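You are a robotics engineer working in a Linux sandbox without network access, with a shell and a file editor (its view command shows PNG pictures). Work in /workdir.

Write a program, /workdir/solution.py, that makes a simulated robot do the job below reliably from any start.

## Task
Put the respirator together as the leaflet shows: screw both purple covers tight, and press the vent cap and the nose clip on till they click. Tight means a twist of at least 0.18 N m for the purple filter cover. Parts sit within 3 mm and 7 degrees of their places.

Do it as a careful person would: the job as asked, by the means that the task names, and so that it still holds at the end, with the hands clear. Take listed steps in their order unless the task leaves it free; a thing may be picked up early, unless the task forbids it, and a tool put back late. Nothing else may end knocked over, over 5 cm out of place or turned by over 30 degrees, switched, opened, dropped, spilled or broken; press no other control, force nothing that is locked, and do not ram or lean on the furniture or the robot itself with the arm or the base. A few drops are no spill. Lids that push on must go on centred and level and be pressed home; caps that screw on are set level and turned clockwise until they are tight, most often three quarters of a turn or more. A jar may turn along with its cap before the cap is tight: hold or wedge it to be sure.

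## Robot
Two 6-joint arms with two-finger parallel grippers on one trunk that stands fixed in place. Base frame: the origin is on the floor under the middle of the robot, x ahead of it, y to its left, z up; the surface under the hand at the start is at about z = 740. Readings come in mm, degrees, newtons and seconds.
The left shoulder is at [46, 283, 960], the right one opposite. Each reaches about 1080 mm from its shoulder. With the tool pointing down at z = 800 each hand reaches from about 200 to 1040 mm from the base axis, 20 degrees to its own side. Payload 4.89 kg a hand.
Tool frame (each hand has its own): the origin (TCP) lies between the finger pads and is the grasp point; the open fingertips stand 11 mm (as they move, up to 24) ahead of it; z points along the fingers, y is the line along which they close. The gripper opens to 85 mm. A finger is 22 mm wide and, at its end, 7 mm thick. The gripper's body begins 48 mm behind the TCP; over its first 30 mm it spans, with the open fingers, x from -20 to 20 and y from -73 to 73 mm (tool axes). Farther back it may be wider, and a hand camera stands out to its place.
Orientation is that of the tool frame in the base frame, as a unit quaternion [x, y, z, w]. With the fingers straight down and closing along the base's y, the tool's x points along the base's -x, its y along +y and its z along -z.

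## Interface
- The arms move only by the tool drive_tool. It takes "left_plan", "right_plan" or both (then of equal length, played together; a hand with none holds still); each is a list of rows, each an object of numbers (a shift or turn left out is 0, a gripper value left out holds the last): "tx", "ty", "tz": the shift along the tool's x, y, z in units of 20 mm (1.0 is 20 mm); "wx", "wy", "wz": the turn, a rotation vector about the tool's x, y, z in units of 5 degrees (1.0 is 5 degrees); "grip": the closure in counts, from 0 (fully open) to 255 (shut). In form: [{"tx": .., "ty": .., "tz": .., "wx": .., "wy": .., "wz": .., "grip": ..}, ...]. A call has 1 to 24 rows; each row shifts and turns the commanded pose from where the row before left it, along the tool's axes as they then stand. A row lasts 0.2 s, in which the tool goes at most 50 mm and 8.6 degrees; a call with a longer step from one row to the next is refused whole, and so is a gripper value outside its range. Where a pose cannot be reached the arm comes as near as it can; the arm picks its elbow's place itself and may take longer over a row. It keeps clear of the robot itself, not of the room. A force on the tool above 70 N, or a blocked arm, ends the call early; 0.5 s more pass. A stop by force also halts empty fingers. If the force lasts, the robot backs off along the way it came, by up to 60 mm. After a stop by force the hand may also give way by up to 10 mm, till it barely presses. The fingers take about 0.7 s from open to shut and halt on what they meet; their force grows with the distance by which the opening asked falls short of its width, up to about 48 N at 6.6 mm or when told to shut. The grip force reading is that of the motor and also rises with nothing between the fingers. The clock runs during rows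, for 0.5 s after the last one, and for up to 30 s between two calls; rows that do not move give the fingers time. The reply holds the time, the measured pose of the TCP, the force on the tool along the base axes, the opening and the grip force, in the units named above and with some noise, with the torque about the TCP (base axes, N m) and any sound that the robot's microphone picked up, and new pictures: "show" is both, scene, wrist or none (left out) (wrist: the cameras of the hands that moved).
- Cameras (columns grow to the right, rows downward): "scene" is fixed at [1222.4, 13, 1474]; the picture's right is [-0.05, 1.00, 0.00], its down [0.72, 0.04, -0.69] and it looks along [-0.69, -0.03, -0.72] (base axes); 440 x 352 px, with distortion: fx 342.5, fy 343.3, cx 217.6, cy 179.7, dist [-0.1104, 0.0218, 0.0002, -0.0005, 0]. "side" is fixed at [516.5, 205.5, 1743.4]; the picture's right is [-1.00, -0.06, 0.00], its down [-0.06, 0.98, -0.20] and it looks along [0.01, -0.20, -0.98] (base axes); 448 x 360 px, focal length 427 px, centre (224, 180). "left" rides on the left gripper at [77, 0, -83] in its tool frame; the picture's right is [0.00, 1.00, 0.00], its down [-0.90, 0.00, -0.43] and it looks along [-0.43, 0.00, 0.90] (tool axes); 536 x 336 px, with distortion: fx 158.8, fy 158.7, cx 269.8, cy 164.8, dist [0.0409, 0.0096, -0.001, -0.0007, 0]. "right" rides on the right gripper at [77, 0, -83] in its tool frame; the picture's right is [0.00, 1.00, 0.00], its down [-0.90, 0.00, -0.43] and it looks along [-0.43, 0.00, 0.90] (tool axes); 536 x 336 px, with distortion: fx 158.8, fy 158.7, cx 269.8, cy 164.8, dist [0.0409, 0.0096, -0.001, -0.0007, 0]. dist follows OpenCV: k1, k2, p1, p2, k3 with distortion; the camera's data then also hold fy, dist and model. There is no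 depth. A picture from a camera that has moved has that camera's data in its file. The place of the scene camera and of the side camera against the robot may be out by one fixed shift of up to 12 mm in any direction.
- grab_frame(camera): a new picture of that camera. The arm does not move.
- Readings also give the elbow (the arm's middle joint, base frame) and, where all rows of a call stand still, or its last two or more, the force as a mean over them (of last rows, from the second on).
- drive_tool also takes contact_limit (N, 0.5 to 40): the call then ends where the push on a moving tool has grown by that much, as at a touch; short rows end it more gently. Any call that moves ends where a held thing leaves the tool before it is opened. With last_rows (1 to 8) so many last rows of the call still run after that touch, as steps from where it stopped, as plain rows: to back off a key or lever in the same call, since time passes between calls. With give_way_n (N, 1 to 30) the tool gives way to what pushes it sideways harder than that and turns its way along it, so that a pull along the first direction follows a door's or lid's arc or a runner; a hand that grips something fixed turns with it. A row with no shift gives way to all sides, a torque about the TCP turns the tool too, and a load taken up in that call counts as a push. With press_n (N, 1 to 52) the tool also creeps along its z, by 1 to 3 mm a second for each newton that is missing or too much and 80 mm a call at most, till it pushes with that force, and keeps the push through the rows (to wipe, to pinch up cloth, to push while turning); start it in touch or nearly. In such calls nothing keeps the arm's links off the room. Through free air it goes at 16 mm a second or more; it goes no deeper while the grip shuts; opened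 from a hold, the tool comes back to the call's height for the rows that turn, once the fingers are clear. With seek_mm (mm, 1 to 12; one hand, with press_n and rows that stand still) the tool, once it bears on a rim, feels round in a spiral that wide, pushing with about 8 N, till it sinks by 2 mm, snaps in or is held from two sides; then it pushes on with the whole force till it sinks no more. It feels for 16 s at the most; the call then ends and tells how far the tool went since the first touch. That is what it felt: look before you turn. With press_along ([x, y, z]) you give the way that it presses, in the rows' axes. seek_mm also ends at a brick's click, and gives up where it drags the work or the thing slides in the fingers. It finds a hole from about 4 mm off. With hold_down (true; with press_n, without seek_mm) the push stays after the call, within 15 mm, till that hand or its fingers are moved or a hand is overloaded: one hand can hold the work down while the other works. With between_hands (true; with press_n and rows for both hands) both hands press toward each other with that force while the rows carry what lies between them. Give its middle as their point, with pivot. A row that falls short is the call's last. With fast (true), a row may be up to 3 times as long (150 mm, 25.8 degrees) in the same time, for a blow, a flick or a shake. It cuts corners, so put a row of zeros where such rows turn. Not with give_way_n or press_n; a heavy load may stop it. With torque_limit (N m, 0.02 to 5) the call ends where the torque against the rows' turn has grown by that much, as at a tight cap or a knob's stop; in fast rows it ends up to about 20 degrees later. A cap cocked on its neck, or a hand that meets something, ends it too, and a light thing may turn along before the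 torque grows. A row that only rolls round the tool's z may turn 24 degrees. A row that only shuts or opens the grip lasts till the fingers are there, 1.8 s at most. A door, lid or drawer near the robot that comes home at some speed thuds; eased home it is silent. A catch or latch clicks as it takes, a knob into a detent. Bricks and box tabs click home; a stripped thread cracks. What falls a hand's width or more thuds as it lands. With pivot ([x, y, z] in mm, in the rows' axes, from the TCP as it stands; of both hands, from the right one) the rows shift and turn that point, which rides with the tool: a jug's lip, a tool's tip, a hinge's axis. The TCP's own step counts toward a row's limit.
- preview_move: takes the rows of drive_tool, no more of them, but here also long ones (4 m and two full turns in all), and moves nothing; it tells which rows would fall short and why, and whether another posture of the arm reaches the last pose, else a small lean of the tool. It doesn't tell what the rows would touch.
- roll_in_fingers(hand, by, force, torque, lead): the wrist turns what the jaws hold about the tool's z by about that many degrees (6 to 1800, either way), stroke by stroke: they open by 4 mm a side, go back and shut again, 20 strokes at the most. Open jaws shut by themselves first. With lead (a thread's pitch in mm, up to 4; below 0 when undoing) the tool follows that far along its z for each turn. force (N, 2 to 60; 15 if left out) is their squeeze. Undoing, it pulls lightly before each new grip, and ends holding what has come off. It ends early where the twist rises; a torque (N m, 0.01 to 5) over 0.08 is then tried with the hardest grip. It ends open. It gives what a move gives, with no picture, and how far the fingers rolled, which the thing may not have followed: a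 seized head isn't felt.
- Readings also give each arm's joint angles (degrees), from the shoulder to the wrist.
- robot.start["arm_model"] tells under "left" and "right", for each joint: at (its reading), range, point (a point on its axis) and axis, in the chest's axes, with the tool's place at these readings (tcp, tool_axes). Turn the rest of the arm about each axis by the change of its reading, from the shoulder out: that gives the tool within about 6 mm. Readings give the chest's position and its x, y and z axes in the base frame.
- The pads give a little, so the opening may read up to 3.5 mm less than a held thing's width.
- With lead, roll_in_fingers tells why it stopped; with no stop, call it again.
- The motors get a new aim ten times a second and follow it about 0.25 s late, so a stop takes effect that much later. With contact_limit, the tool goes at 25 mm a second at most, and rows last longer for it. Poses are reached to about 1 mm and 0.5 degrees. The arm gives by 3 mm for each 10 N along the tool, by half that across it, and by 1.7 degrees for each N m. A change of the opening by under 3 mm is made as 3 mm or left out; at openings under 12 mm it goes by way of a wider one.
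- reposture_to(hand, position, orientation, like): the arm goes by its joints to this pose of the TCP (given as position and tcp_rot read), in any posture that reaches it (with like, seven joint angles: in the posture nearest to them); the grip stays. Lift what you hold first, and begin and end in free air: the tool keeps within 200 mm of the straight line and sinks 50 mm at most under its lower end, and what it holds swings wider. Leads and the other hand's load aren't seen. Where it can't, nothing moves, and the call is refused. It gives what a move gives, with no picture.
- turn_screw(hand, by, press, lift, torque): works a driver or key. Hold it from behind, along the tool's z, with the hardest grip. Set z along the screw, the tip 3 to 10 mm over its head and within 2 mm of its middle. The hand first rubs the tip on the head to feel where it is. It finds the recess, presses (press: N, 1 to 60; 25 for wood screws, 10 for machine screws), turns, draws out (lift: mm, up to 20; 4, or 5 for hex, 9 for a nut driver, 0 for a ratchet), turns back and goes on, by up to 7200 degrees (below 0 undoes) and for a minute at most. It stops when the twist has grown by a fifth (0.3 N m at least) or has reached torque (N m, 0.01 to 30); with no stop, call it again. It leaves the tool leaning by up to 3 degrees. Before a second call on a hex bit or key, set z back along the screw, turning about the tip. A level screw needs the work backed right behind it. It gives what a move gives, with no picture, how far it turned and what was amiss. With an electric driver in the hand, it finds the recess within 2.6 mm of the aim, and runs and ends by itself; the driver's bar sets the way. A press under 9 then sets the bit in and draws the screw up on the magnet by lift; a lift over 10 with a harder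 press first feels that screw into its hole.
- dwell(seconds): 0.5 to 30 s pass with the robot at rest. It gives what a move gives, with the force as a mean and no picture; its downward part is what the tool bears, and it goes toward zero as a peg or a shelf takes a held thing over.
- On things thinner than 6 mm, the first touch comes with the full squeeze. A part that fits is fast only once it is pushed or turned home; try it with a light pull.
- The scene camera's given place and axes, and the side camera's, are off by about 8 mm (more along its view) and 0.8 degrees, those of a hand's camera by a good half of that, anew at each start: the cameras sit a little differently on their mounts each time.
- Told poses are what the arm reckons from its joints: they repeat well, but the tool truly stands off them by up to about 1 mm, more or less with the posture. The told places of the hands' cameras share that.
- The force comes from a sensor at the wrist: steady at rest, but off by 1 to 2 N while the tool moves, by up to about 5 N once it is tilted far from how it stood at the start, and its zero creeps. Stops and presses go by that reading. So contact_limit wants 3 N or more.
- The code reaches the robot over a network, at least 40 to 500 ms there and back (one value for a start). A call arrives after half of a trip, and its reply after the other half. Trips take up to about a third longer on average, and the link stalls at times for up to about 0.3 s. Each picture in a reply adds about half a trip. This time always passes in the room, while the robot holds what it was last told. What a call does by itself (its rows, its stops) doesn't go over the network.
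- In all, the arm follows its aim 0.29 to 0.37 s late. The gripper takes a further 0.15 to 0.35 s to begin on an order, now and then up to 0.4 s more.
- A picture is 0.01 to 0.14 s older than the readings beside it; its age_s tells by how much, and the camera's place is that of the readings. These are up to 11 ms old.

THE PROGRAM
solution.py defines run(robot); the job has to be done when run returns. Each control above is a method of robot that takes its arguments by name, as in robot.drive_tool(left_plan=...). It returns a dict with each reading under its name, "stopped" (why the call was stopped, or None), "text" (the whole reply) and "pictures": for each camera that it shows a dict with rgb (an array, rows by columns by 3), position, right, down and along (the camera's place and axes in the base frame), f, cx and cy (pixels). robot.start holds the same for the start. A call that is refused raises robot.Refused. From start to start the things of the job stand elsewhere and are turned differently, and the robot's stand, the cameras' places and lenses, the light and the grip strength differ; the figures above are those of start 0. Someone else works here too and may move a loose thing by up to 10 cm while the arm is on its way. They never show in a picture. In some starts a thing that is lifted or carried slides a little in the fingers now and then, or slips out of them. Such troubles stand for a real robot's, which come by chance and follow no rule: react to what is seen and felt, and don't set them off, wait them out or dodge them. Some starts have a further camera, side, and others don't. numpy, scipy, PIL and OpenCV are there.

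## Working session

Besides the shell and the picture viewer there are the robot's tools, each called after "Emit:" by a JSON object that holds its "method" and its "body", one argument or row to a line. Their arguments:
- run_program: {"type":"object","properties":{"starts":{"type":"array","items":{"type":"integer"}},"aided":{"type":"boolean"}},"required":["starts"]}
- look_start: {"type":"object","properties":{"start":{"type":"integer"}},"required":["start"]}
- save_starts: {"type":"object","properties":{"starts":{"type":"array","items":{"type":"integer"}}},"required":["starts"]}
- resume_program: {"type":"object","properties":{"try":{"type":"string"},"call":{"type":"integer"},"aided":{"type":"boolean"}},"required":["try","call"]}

Start 0 reads:
time: 0.0
left_position: [579.8, 231.4, 1016.3]
left_tcp_rot: [0.0, 1.0, 0.0, 0.0]
left_ft_force: [0.0, 0.0, 0.0]
left_moment: [0.0, 0.0, 0.0]
left_gripper_width: 85.3
left_grip_force: 0.0
left_joint angles: [5.9, 8.7, 0.0, 99.4, 108.1, 90.0, 5.9]
left_elbow: [123.1, 405.9, 1380.0]
right_position: [584.8, -264.3, 1054.0]
right_tcp_rot: [-0.001, 1.0, 0.0, 0.0]
right_ft_force: [0.0, 0.0, 0.0]
right_moment: [0.0, 0.0, 0.0]
right_gripper_width: 85.3
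right_grip_force: 0.1
right_joint angles: [2.3, 6.5, 0.0, 96.2, 102.7, 90.0, 2.2]
right_elbow: [108.1, -411.1, 1381.8]
chest position: [0.1, -0.1, 959.9]
chest axes: [[1.0, 0.0, 0.0], [0.0, 1.0, 0.0], [0.0, 0.0, 1.0]]
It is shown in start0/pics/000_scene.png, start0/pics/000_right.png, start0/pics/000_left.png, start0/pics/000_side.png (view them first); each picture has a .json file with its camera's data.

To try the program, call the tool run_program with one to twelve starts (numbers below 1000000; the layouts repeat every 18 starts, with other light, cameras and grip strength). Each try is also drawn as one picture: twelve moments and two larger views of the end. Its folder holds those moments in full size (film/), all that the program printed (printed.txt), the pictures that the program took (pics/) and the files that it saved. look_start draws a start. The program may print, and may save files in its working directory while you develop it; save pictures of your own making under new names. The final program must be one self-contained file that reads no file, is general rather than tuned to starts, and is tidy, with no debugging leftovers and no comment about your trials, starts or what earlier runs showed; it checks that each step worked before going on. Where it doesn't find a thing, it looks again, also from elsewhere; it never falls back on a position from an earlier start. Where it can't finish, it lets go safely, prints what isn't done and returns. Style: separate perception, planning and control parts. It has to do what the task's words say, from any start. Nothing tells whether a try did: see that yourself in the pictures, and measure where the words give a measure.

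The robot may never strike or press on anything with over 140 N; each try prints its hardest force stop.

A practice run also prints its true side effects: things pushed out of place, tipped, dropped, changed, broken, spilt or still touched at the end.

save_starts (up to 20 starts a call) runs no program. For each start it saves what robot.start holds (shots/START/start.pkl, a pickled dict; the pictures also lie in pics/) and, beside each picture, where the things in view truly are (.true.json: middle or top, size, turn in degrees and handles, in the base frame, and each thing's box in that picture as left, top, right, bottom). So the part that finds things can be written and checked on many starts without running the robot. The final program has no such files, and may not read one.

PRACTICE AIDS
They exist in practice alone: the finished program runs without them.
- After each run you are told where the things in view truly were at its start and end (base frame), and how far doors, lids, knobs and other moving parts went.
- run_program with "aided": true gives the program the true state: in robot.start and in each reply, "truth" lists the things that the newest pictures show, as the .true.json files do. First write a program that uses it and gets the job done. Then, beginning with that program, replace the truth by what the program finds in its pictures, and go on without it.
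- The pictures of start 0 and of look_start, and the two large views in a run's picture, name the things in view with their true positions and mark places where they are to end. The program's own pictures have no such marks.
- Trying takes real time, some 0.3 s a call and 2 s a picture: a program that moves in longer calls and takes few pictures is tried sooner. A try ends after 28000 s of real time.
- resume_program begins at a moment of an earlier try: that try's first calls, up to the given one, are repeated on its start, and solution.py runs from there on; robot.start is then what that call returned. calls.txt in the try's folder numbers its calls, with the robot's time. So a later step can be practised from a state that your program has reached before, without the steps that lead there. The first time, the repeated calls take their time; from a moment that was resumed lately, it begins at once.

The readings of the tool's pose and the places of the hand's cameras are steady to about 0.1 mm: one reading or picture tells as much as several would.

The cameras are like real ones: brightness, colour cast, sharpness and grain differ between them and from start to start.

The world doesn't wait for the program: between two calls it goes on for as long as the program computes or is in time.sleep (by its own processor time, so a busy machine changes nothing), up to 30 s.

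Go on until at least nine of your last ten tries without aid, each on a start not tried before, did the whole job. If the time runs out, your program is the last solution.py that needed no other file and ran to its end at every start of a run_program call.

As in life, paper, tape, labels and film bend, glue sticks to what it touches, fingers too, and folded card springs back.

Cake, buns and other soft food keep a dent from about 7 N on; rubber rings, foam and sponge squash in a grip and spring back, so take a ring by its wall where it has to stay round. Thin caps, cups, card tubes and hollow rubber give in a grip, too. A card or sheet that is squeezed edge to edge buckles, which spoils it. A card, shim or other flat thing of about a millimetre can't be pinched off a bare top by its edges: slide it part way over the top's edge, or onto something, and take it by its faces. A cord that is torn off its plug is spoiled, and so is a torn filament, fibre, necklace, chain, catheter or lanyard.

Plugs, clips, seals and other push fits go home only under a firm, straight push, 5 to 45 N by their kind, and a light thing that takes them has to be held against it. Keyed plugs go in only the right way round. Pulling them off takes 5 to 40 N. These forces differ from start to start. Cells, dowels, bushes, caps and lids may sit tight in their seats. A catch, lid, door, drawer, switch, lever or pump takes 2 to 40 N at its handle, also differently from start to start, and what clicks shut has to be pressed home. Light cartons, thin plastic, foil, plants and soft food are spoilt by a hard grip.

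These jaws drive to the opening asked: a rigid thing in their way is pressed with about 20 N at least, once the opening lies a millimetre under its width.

```bash
cd /workdir; ls -laR . | head -50; cat start0/pics/*.json; nproc; free -g; python3 -c "import cv2, scipy, numpy; print(cv2.__version__, scipy.__version__, numpy.__version__)"; pip list 2>/dev/null
```

```text
.:
total 16
drwxr-xr-x  4 agent agent 4096 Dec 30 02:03 .
drwxr-xr-x 22 root  root  4096 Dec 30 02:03 ..
drwxr-xr-x  2 agent agent 4096 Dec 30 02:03 pics
drwxr-xr-x  3 agent agent 4096 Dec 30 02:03 start0

./pics:
total 8
drwxr-xr-x 2 agent agent 4096 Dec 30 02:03 .
drwxr-xr-x 4 agent agent 4096 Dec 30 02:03 ..

./start0:
total 12
drwxr-xr-x 3 agent agent 4096 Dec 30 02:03 .
drwxr-xr-x 4 agent agent 4096 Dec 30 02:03 ..
drwxr-xr-x 2 agent agent 4096 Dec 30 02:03 pics

./start0/pics:
total 1072
drwxr-xr-x 2 agent agent   4096 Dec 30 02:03 .
drwxr-xr-x 3 agent agent   4096 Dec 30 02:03 ..
-rw-r--r-- 1 agent agent    272 Jan  1  1970 000_left.json
-rw-r--r-- 1 agent agent 254363 Jan  1  1970 000_left.png
-rw-r--r-- 1 agent agent    269 Jan  1  1970 000_right.json
-rw-r--r-- 1 agent agent 269045 Jan  1  1970 000_right.png
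-rw-r--r-- 1 agent agent    274 Jan  1  1970 000_scene.json
-rw-r--r-- 1 agent agent 273458 Jan  1  1970 000_scene.png
-rw-r--r-- 1 agent agent    196 Jan  1  1970 000_side.json
-rw-r--r-- 1 agent agent 266565 Jan  1  1970 000_side.png
{"position": [503.0, 231.9, 1098.2], "right": [-0.0005, 1.0, 0.0019], "down": [0.9029, -0.0004, 0.4299], "along": [0.4299, 0.0018, -0.9029], "f": 158.8, "cx": 269.8, "cy": 164.8, "fy": 158.7, "dist": [0.0409, 0.0096, -0.001, -0.0007, 0], "model": "radial", "age_s": 0.088}{"position": [507.2, -264.9, 1136.8], "right": [-0.0017, 1.0, 0.002], "down": [0.903, 0.0008, 0.4296], "along": [0.4296, 0.0026, -0.903], "f": 158.8, "cx": 269.8, "cy": 164.8, "fy": 158.7, "dist": [0.0409, 0.0096, -0.001, -0.0007, 0], "model": "radial", "age_s": 0.077}{"position": [1222.4, 13.0, 1474.0], "right": [-0.0488, 0.9988, 0.0], "down": [0.7236, 0.0354, -0.6894], "along": [-0.6885, -0.0336, -0.7244], "f": 342.5, "cx": 217.6, "cy": 179.7, "fy": 343.3, "dist": [-0.1104, 0.0218, 0.0002, -0.0005, 0], "model": "radial", "age_s": 0.07}{"position": [516.5, 205.5, 1743.4], "right": [-0.9981, -0.0624, 0.0], "down": [-0.0612, 0.9782, -0.1982], "along": [0.0124, -0.1978, -0.9802], "f": 427.1, "cx": 224.0, "cy": 180.0, "age_s": 0.07}2
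               total        used        free      shared  buff/cache   available
Mem:               3           0           3           0           0           3
Swap:              0           0           0
4.12.0 1.16.1 2.3.5
```

View /workdir/start0/pics/000_scene.png

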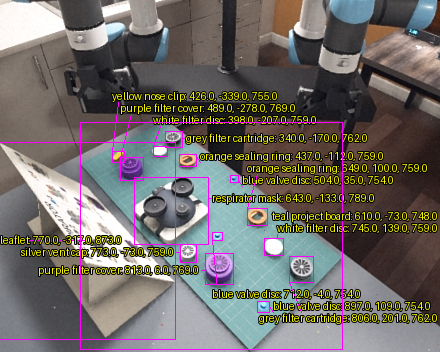

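View /workdir/start0/pics/000_right.png

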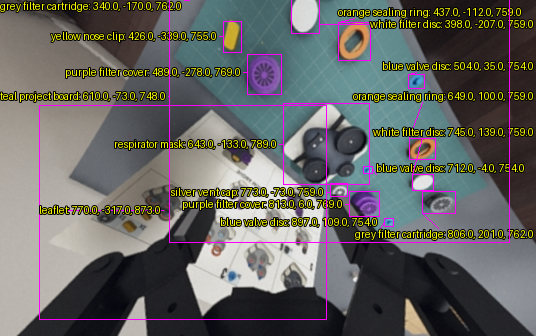

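View /workdir/start0/pics/000_left.png

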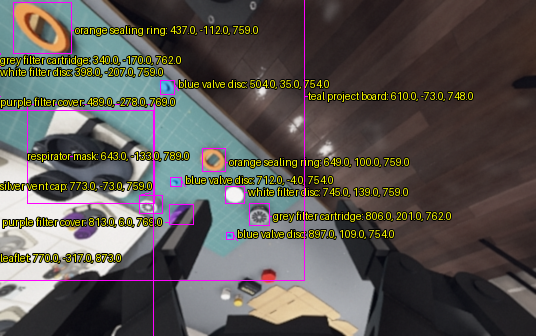

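View /workdir/start0/pics/000_side.png

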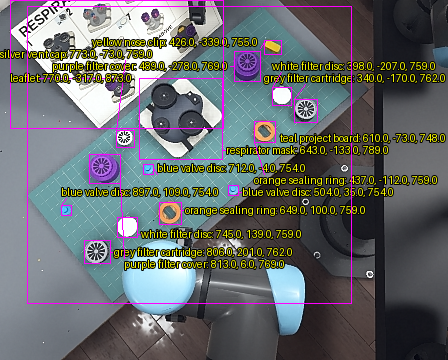

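Emit:
{"method": "save_starts", "body": {
  "starts": [0,1,2,3,4,5,6,7,8,9,10,11,12,13,14,15,16,17]
}}

```text
shots/0: start.pkl, pics/000_scene.true.json, pics/000_right.true.json, pics/000_left.true.json, pics/000_side.true.json
shots/1: start.pkl, pics/000_scene.true.json, pics/000_right.true.json, pics/000_left.true.json, pics/000_side.true.json
shots/2: start.pkl, pics/000_scene.true.json, pics/000_right.true.json, pics/000_left.true.json, pics/000_side.true.json
shots/3: start.pkl, pics/000_scene.true.json, pics/000_right.true.json, pics/000_left.true.json, pics/000_side.true.json
shots/4: start.pkl, pics/000_scene.true.json, pics/000_right.true.json, pics/000_left.true.json, pics/000_side.true.json
shots/5: start.pkl, pics/000_scene.true.json, pics/000_right.true.json, pics/000_left.true.json, pics/000_side.true.json
shots/6: start.pkl, pics/000_scene.true.json, pics/000_right.true.json, pics/000_left.true.json, pics/000_side.true.json
shots/7: start.pkl, pics/000_scene.true.json, pics/000_right.true.json, pics/000_left.true.json, pics/000_side.true.json
shots/8: start.pkl, pics/000_scene.true.json, pics/000_right.true.json, pics/000_left.true.json, pics/000_side.true.json
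shots/9: start.pkl, pics/000_scene.true.json, pics/000_right.true.json, pics/000_left.true.json, pics/000_side.true.json
shots/10: start.pkl, pics/000_scene.true.json, pics/000_right.true.json, pics/000_left.true.json, pics/000_side.true.json
shots/11: start.pkl, pics/000_scene.true.json, pics/000_right.true.json, pics/000_left.true.json, pics/000_side.true.json
shots/12: start.pkl, pics/000_scene.true.json, pics/000_right.true.json, pics/000_left.true.json, pics/000_side.true.json
shots/13: start.pkl, pics/000_scene.true.json, pics/000_right.true.json, pics/000_left.true.json, pics/000_side.true.json
shots/14: start.pkl, pics/000_scene.true.json, pics/000_right.true.json, pics/000_left.true.json, pics/000_side.true.json
shots/15: start.pkl, pics/000_scene.true.json, pics/000_right.true.json, pics/000_left.true.json, pics/000_side.true.json
shots/16: start.pkl, pics/000_scene.true.json, pics/000_right.true.json, pics/000_left.true.json, pics/000_side.true.json
shots/17: start.pkl, pics/000_scene.true.json, pics/000_right.true.json, pics/000_left.true.json, pics/000_side.true.json
```

```bash
cd /workdir; ls -R shots/0; cat shots/0/pics/000_scene.true.json; python3 -c "
import pickle
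d=pickle.load(open('shots/0/start.pkl','rb'))
for k,v in d.items():
    if k=='pictures':
        for c,p in v.items(): print(c,{a:(b.shape if hasattr(b,'shape') and a=='rgb' else b) for a,b in p.items()})
    else: print(k,':',v)
"
```

```text
shots/0:
pics
start.pkl

shots/0/pics:
000_left.json
000_left.png
000_left.true.json
000_right.json
000_right.png
000_right.true.json
000_scene.json
000_scene.png
000_scene.true.json
000_side.json
000_side.png
000_side.true.json
{"time_s": 0.0, "things": [{"name": "respirator mask", "centre": [643.0, -133.0, 789.0], "size": [152.0, 160.0, 80.0], "yaw": 138.0, "tilt": 0, "foot_top_z": [749.0, 829.0], "box": [134, 177, 208, 244]}, {"name": "blue valve disc", "centre": [897.0, 109.0, 754.0], "size": [24.0, 24.0, 11.0], "yaw": 109.0, "tilt": 0, "foot_top_z": [749.0, 760.0], "box": [257, 301, 269, 312]}, {"name": "blue valve disc", "centre": [504.0, 35.0, 754.0], "size": [24.0, 24.0, 11.0], "yaw": 28.0, "tilt": 0, "foot_top_z": [749.0, 760.0], "box": [230, 175, 238, 182]}, {"name": "blue valve disc", "centre": [712.0, -4.0, 754.0], "size": [24.0, 24.0, 11.0], "yaw": -107.0, "tilt": 0, "foot_top_z": [749.0, 760.0], "box": [212, 232, 222, 240]}, {"name": "orange sealing ring", "centre": [649.0, 100.0, 759.0], "size": [51.0, 51.0, 5.0], "yaw": -135.0, "tilt": 0, "foot_top_z": [757.0, 762.0], "box": [247, 208, 267, 225]}, {"name": "grey filter cartridge", "centre": [806.0, 201.0, 762.0], "size": [52.0, 52.0, 26.0], "yaw": -36.0, "tilt": 0, "foot_top_z": [749.0, 775.0], "box": [289, 256, 313, 282]}, {"name": "white filter disc", "centre": [745.0, 139.0, 759.0], "size": [46.0, 46.0, 5.0], "yaw": -135.0, "tilt": 0, "foot_top_z": [757.0, 762.0], "box": [264, 238, 283, 255]}, {"name": "orange sealing ring", "centre": [437.0, -112.0, 759.0], "size":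 [51.0, 51.0, 5.0], "yaw": -135.0, "tilt": 0, "foot_top_z": [757.0, 762.0], "box": [179, 154, 196, 166]}, {"name": "grey filter cartridge", "centre": [340.0, -170.0, 762.0], "size": [52.0, 52.0, 26.0], "yaw": 132.0, "tilt": 0, "foot_top_z": [749.0, 775.0], "box": [165, 131, 182, 147]}, {"name": "white filter disc", "centre": [398.0, -207.0, 759.0], "size": [46.0, 46.0, 5.0], "yaw": -135.0, "tilt": 0, "foot_top_z": [757.0, 762.0], "box": [153, 146, 167, 156]}, {"name": "purple filter cover", "centre": [813.0, 6.0, 769.0], "size": [66.0, 66.0, 41.0], "yaw": 67.0, "tilt": 0, "foot_top_z": [749.0, 790.0], "box": [205, 253, 233, 284]}, {"name": "purple filter cover", "centre": [489.0, -278.0, 769.0], "size": [66.0, 66.0, 41.0], "yaw": -147.0, "tilt": 0, "foot_top_z": [749.0, 790.0], "box": [120, 157, 143, 180]}, {"name": "silver vent cap", "centre": [773.0, -73.0, 759.0], "size": [39.0, 39.0, 21.0], "yaw": 140.0, "tilt": 0, "foot_top_z": [749.0, 770.0], "box": [180, 244, 196, 262]}, {"name": "yellow nose clip", "centre": [426.0, -339.0, 755.0], "size": [40.0, 20.0, 12.0], "yaw": 155.0, "tilt": 0, "foot_top_z": [749.0, 761.0], "box": [112, 151, 124, 162]}, {"name": "leaflet", "centre": [770.0, -317.0, 873.0], "size": [420.0, 193.0, 265.0], "yaw": -133.0, "tilt": 0, "foot_top_z": [740.0, 1005.0], "box": [-1, 142, 175, 339]}, {"name": "teal project board", "centre": [610.0, -73.0, 748.0], "size": [760.0, 330.0, 17.0], "yaw": -135.0, "tilt": 0, "foot_top_z": [740.0, 757.0], "box": [80, 122, 342, 349]}]}stopped : None
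text : time: 0.0
left_position: [579.8, 231.4, 1016.3]
left_tcp_rot: [0.0, 1.0, 0.0, 0.0]
left_ft_force: [0.0, 0.0, 0.0]
left_moment: [0.0, 0.0, 0.0]
left_gripper_width: 85.3
left_grip_force: 0.0
left_joint angles: [5.9, 8.7, 0.0, 99.4, 108.1, 90.0, 5.9]
left_elbow: [123.1, 405.9, 1380.0]
right_position: [584.8, -264.3, 1054.0]
right_tcp_rot: [-0.001, 1.0, 0.0, 0.0]
right_ft_force: [0.0, 0.0, 0.0]
right_moment: [0.0, 0.0, 0.0]
right_gripper_width: 85.3
right_grip_force: 0.1
right_joint angles: [2.3, 6.5, 0.0, 96.2, 102.7, 90.0, 2.2]
right_elbow: [108.1, -411.1, 1381.8]
chest position: [0.1, -0.1, 959.9]
chest axes: [[1.0, 0.0, 0.0], [0.0, 1.0, 0.0], [0.0, 0.0, 1.0]]
time : 0.0
left_position : [579.8, 231.4, 1016.3]
left_tcp_rot : [0.0, 1.0, 0.0, 0.0]
left_ft_force : [0.0, 0.0, 0.0]
left_moment : [0.0, 0.0, 0.0]
left_gripper_width : 85.3
left_grip_force : 0.0
left_joint angles : [5.9, 8.7, 0.0, 99.4, 108.1, 90.0, 5.9]
left_elbow : [123.1, 405.9, 1380.0]
right_position : [584.8, -264.3, 1054.0]
right_tcp_rot : [-0.001, 1.0, 0.0, 0.0]
right_ft_force : [0.0, 0.0, 0.0]
right_moment : [0.0, 0.0, 0.0]
right_gripper_width : 85.3
right_grip_force : 0.1
right_joint angles : [2.3, 6.5, 0.0, 96.2, 102.7, 90.0, 2.2]
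right_elbow : [108.1, -411.1, 1381.8]
chest position : [0.1, -0.1, 959.9]
chest axes : [[1.0, 0.0, 0.0], [0.0, 1.0, 0.0], [0.0, 0.0, 1.0]]
scene {'position': array([1222.4,   13. , 1474. ]), 'right': array([-0.0488,  0.9988,  0.    ]), 'down': array([ 0.7236,  0.0354, -0.6894]), 'along': array([-0.6885, -0.0336, -0.7244]), 'f': 342.5, 'cx': 217.6, 'cy': 179.7, 'fy': 343.3, 'dist': array([-0.1104,  0.0218,  0.0002, -0.0005,  0.    ]), 'model': 'radial', 'age_s': 0.07, 'rgb': (352, 440, 3)}
right {'position': array([ 507.2, -264.9, 1136.8]), 'right': array([-0.0017,  1.    ,  0.002 ]), 'down': array([9.030e-01, 8.000e-04, 4.296e-01]), 'along': array([ 0.4296,  0.0026, -0.903 ]), 'f': 158.8, 'cx': 269.8, 'cy': 164.8, 'fy': 158.7, 'dist': array([ 0.0409,  0.0096, -0.001 , -0.0007,  0.    ]), 'model': 'radial', 'age_s': 0.077, 'rgb': (336, 536, 3)}
left {'position': array([ 503. ,  231.9, 1098.2]), 'right': array([-5.0e-04,  1.0e+00,  1.9e-03]), 'down': array([ 9.029e-01, -4.000e-04,  4.299e-01]), 'along': array([ 0.4299,  0.0018, -0.9029]), 'f': 158.8, 'cx': 269.8, 'cy': 164.8, 'fy': 158.7, 'dist': array([ 0.0409,  0.0096, -0.001 , -0.0007,  0.    ]), 'model': 'radial', 'age_s': 0.088, 'rgb': (336, 536, 3)}
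side {'position': array([ 516.5,  205.5, 1743.4]), 'right': array([-0.9981, -0.0624,  0.    ]), 'down': array([-0.0612,  0.9782, -0.1982]), 'along': array([ 0.0124, -0.1978, -0.9802]), 'f': 427.1, 'cx': 224.0, 'cy': 180.0, 'age_s': 0.07, 'rgb': (360, 448, 3)}
arm_model : {'left': {'at': [5.91, 8.67, 0.0, 99.45, 108.1, 90.0, 5.92], 'range': [[-170.0, 170.0], [-95.0, 112.0], [0.0, 0.0], [2.0, 164.0], [-66.0, 273.0], [-170.0, 170.0], [-175.0, 175.0]], 'point': [[60.0, 420.0, 0.0], [45.8, 282.7, 0.0], [45.8, 282.7, 0.0], [123.0, 406.4, 420.1], [493.6, 368.1, 298.3], [480.5, 241.8, 298.3], [580.0, 231.5, 198.2]], 'axis': [[0.0, 0.0, -1.0], [0.1029, 0.9947, 0.0], [0.0, 0.0, 0.0], [0.1029, 0.9947, 0.0], [-0.1029, -0.9947, 0.0], [0.9947, -0.1029, -0.0002], [0.0002, -0.0001, 1.0]], 'slides': [False, False, False, False, False, False, False], 'tcp': [579.9, 231.5, 56.2], 'tool_axes': [[-1.0, -0.0002, 0.0002], [-0.0002, 1.0, 0.0001], [-0.0002, 0.0001, -1.0]]}, 'right': {'at': [2.34, 6.52, 0.0, 96.18, 102.68, 89.99, 2.23], 'range': [[-170.0, 170.0], [-95.0, 112.0], [0.0, 0.0], [2.0, 164.0], [-66.0, 273.0], [-170.0, 170.0], [-175.0, 175.0]], 'point': [[60.0, -420.0, 0.0], [54.4, -282.1, 0.0], [54.4, -282.1, 0.0], [107.9, -411.0, 422.3], [490.0, -395.5, 336.1], [484.8, -268.6, 336.1], [584.7, -264.5, 236.0]], 'axis': [[0.0, 0.0, 1.0], [-0.0407, 0.9992, 0.0], [0.0, 0.0, 0.0], [-0.0407, 0.9992, 0.0], [0.0407, -0.9992, 0.0], [-0.9992, -0.0407, 0.0004], [-0.0004, 0.0002, -1.0]], 'slides': [False, False, False, False, False, False, False], 'tcp': [584.6, -264.4, 94.0], 'tool_axes': [[-1.0, -0.0017, 0.0004], [-0.0017, 1.0, 0.0002], [-0.0004, 0.0002, -1.0]]}}
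```

```bash
cd /workdir; mkdir -p view; cat > mont.py <<'E'
import sys, cv2, numpy as np, pickle
def load(s): return pickle.load(open(f'shots/{s}/start.pkl','rb'))
def up(im,k): return cv2.resize(im,None,fx=k,fy=k,interpolation=cv2.INTER_CUBIC)
if __name__=='__main__':
    d=load(0)
    for c,p in d['pictures'].items():
        cv2.imwrite(f'view/s0_{c}.png',up(p['rgb'][...,::-1],3))
    for c in ['scene','right','left','side']:
        ims=[]
        for s in range(18):
            d=load(s)
            if c in d['pictures']:
                im=d['pictures'][c]['rgb'][...,::-1].copy()
                print(s,c,im.shape,d['pictures'][c]['f'],np.round(d['pictures'][c]['position']))
            else: im=np.zeros((300,400,3),np.uint8)
            im=cv2.resize(im,(480,int(480*im.shape[0]/im.shape[1])))
            t=np.zeros((400,480,3),np.uint8); t[:min(400,im.shape[0])]=im[:400]
            cv2.putText(t,str(s),(5,25),0,0.8,(0,255,255),2)
            ims.append(t)
        for h in range(2):
            cv2.imwrite(f'view/all_{c}_{h}.png',np.vstack([np.hstack(ims[h*9+i*3:h*9+i*3+3]) for i in range(3)]))
E
python3 mont.py
```

```text
0 scene (352, 440, 3) 342.5 [1222.   13. 1474.]
1 scene (352, 440, 3) 379.5 [1062.  649. 1372.]
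2 scene (352, 440, 3) 366.0 [ 827.  551. 1598.]
3 scene (352, 440, 3) 368.3 [ -46. -115. 1408.]
4 scene (352, 440, 3) 383.4 [1008.  535. 1429.]
5 scene (352, 440, 3) 413.0 [ -18. -104. 1466.]
6 scene (352, 440, 3) 428.3 [1496.  221. 1773.]
7 scene (352, 440, 3) 377.1 [  64.   31. 1606.]
8 scene (352, 440, 3) 385.8 [ 877.  568. 1364.]
9 scene (352, 440, 3) 363.7 [ 921.  594. 1377.]
10 scene (352, 440, 3) 393.9 [ 759.  702. 1565.]
11 scene (352, 440, 3) 428.3 [ 946. 1312. 1761.]
12 scene (352, 440, 3) 391.1 [ 716.  592. 1530.]
13 scene (352, 440, 3) 428.3 [-146.  144. 1474.]
14 scene (352, 440, 3) 369.4 [ 714.  678. 1424.]
15 scene (352, 440, 3) 357.1 [ 117.  -17. 1592.]
16 scene (352, 440, 3) 428.3 [ 843.  468. 1614.]
17 scene (352, 440, 3) 327.7 [ 928.  745. 1365.]
0 right (336, 536, 3) 158.8 [ 507. -265. 1137.]
1 right (336, 536, 3) 158.8 [ 601. -273. 1114.]
2 right (336, 536, 3) 158.8 [ 500. -246. 1095.]
3 right (336, 536, 3) 158.8 [ 525. -116. 1113.]
4 right (336, 536, 3) 158.8 [ 517. -308. 1141.]
5 right (336, 536, 3) 158.8 [ 456. -173. 1173.]
6 right (336, 536, 3) 158.8 [ 467. -139. 1122.]
7 right (336, 536, 3) 158.8 [ 468. -132. 1140.]
8 right (336, 536, 3) 158.8 [ 626. -324. 1126.]
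9 right (336, 536, 3) 158.8 [ 478. -328. 1144.]
10 right (336, 536, 3) 158.8 [ 534. -155. 1116.]
11 right (336, 536, 3) 158.8 [ 426. -248. 1147.]
12 right (336, 536, 3) 158.8 [ 530. -284. 1111.]
13 right (336, 536, 3) 158.8 [ 521. -148. 1112.]
14 right (336, 536, 3) 158.8 [ 431. -236. 1139.]
15 right (336, 536, 3) 158.8 [ 420. -259. 1137.]
16 right (336, 536, 3) 158.8 [ 566. -381. 1143.]
17 right (336, 536, 3) 158.8 [ 565. -307. 1175.]
0 left (336, 536, 3) 158.8 [ 503.  232. 1098.]
1 left (336, 536, 3) 158.8 [ 596.  310. 1166.]
2 left (336, 536, 3) 158.8 [ 453.  179. 1119.]
3 left (336, 536, 3) 158.8 [ 419.  356. 1157.]
4 left (336, 536, 3) 158.8 [ 466.  138. 1159.]
5 left (336, 536, 3) 158.8 [ 601.  268. 1134.]
6 left (336, 536, 3) 158.8 [ 573.  348. 1170.]
7 left (336, 536, 3) 158.8 [ 573.  466. 1162.]
8 left (336, 536, 3) 158.8 [ 467.  135. 1179.]
9 left (336, 536, 3) 158.8 [ 514.  198. 1187.]
10 left (336, 536, 3) 158.8 [ 427.  244. 1201.]
11 left (336, 536, 3) 158.8 [ 610.  290. 1137.]
12 left (336, 536, 3) 158.8 [ 456.  176. 1201.]
13 left (336, 536, 3) 158.8 [ 522.  340. 1104.]
14 left (336, 536, 3) 158.8 [ 468.  130. 1174.]
15 left (336, 536, 3) 158.8 [ 524.  232. 1115.]
16 left (336, 536, 3) 158.8 [ 505.  223. 1201.]
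17 left (336, 536, 3) 158.8 [ 562.  252. 1122.]
0 side (360, 448, 3) 427.1 [ 516.  206. 1743.]
1 side (360, 448, 3) 466.9 [ 471.  207. 1755.]
2 side (360, 448, 3) 494.5 [ 419.  340. 2092.]
3 side (360, 448, 3) 409.8 [ 580.  309. 1738.]
4 side (360, 448, 3) 364.3 [ 528.   -6. 1779.]
5 side (360, 448, 3) 494.5 [ 189.   89. 2043.]
6 side (360, 448, 3) 418.5 [ 413.  171. 1764.]
7 side (360, 448, 3) 401.7 [ 623.  261. 1765.]
8 side (360, 448, 3) 346.2 [ 522.  147. 1722.]
9 side (360, 448, 3) 369.2 [ 762.  -67. 1780.]
10 side (360, 448, 3) 477.2 [ 570.  200. 1821.]
11 side (360, 448, 3) 379.0 [ 506.   61. 1750.]
12 side (360, 448, 3) 413.9 [ 337.  -29. 1723.]
13 side (360, 448, 3) 382.4 [ 356.  216. 1807.]
14 side (360, 448, 3) 404.0 [ 544.  116. 1773.]
15 side (360, 448, 3) 405.9 [ 686.  321. 1718.]
16 side (360, 448, 3) 395.7 [ 388.   48. 1741.]
17 side (360, 448, 3) 339.9 [ 636.  226. 1759.]
```

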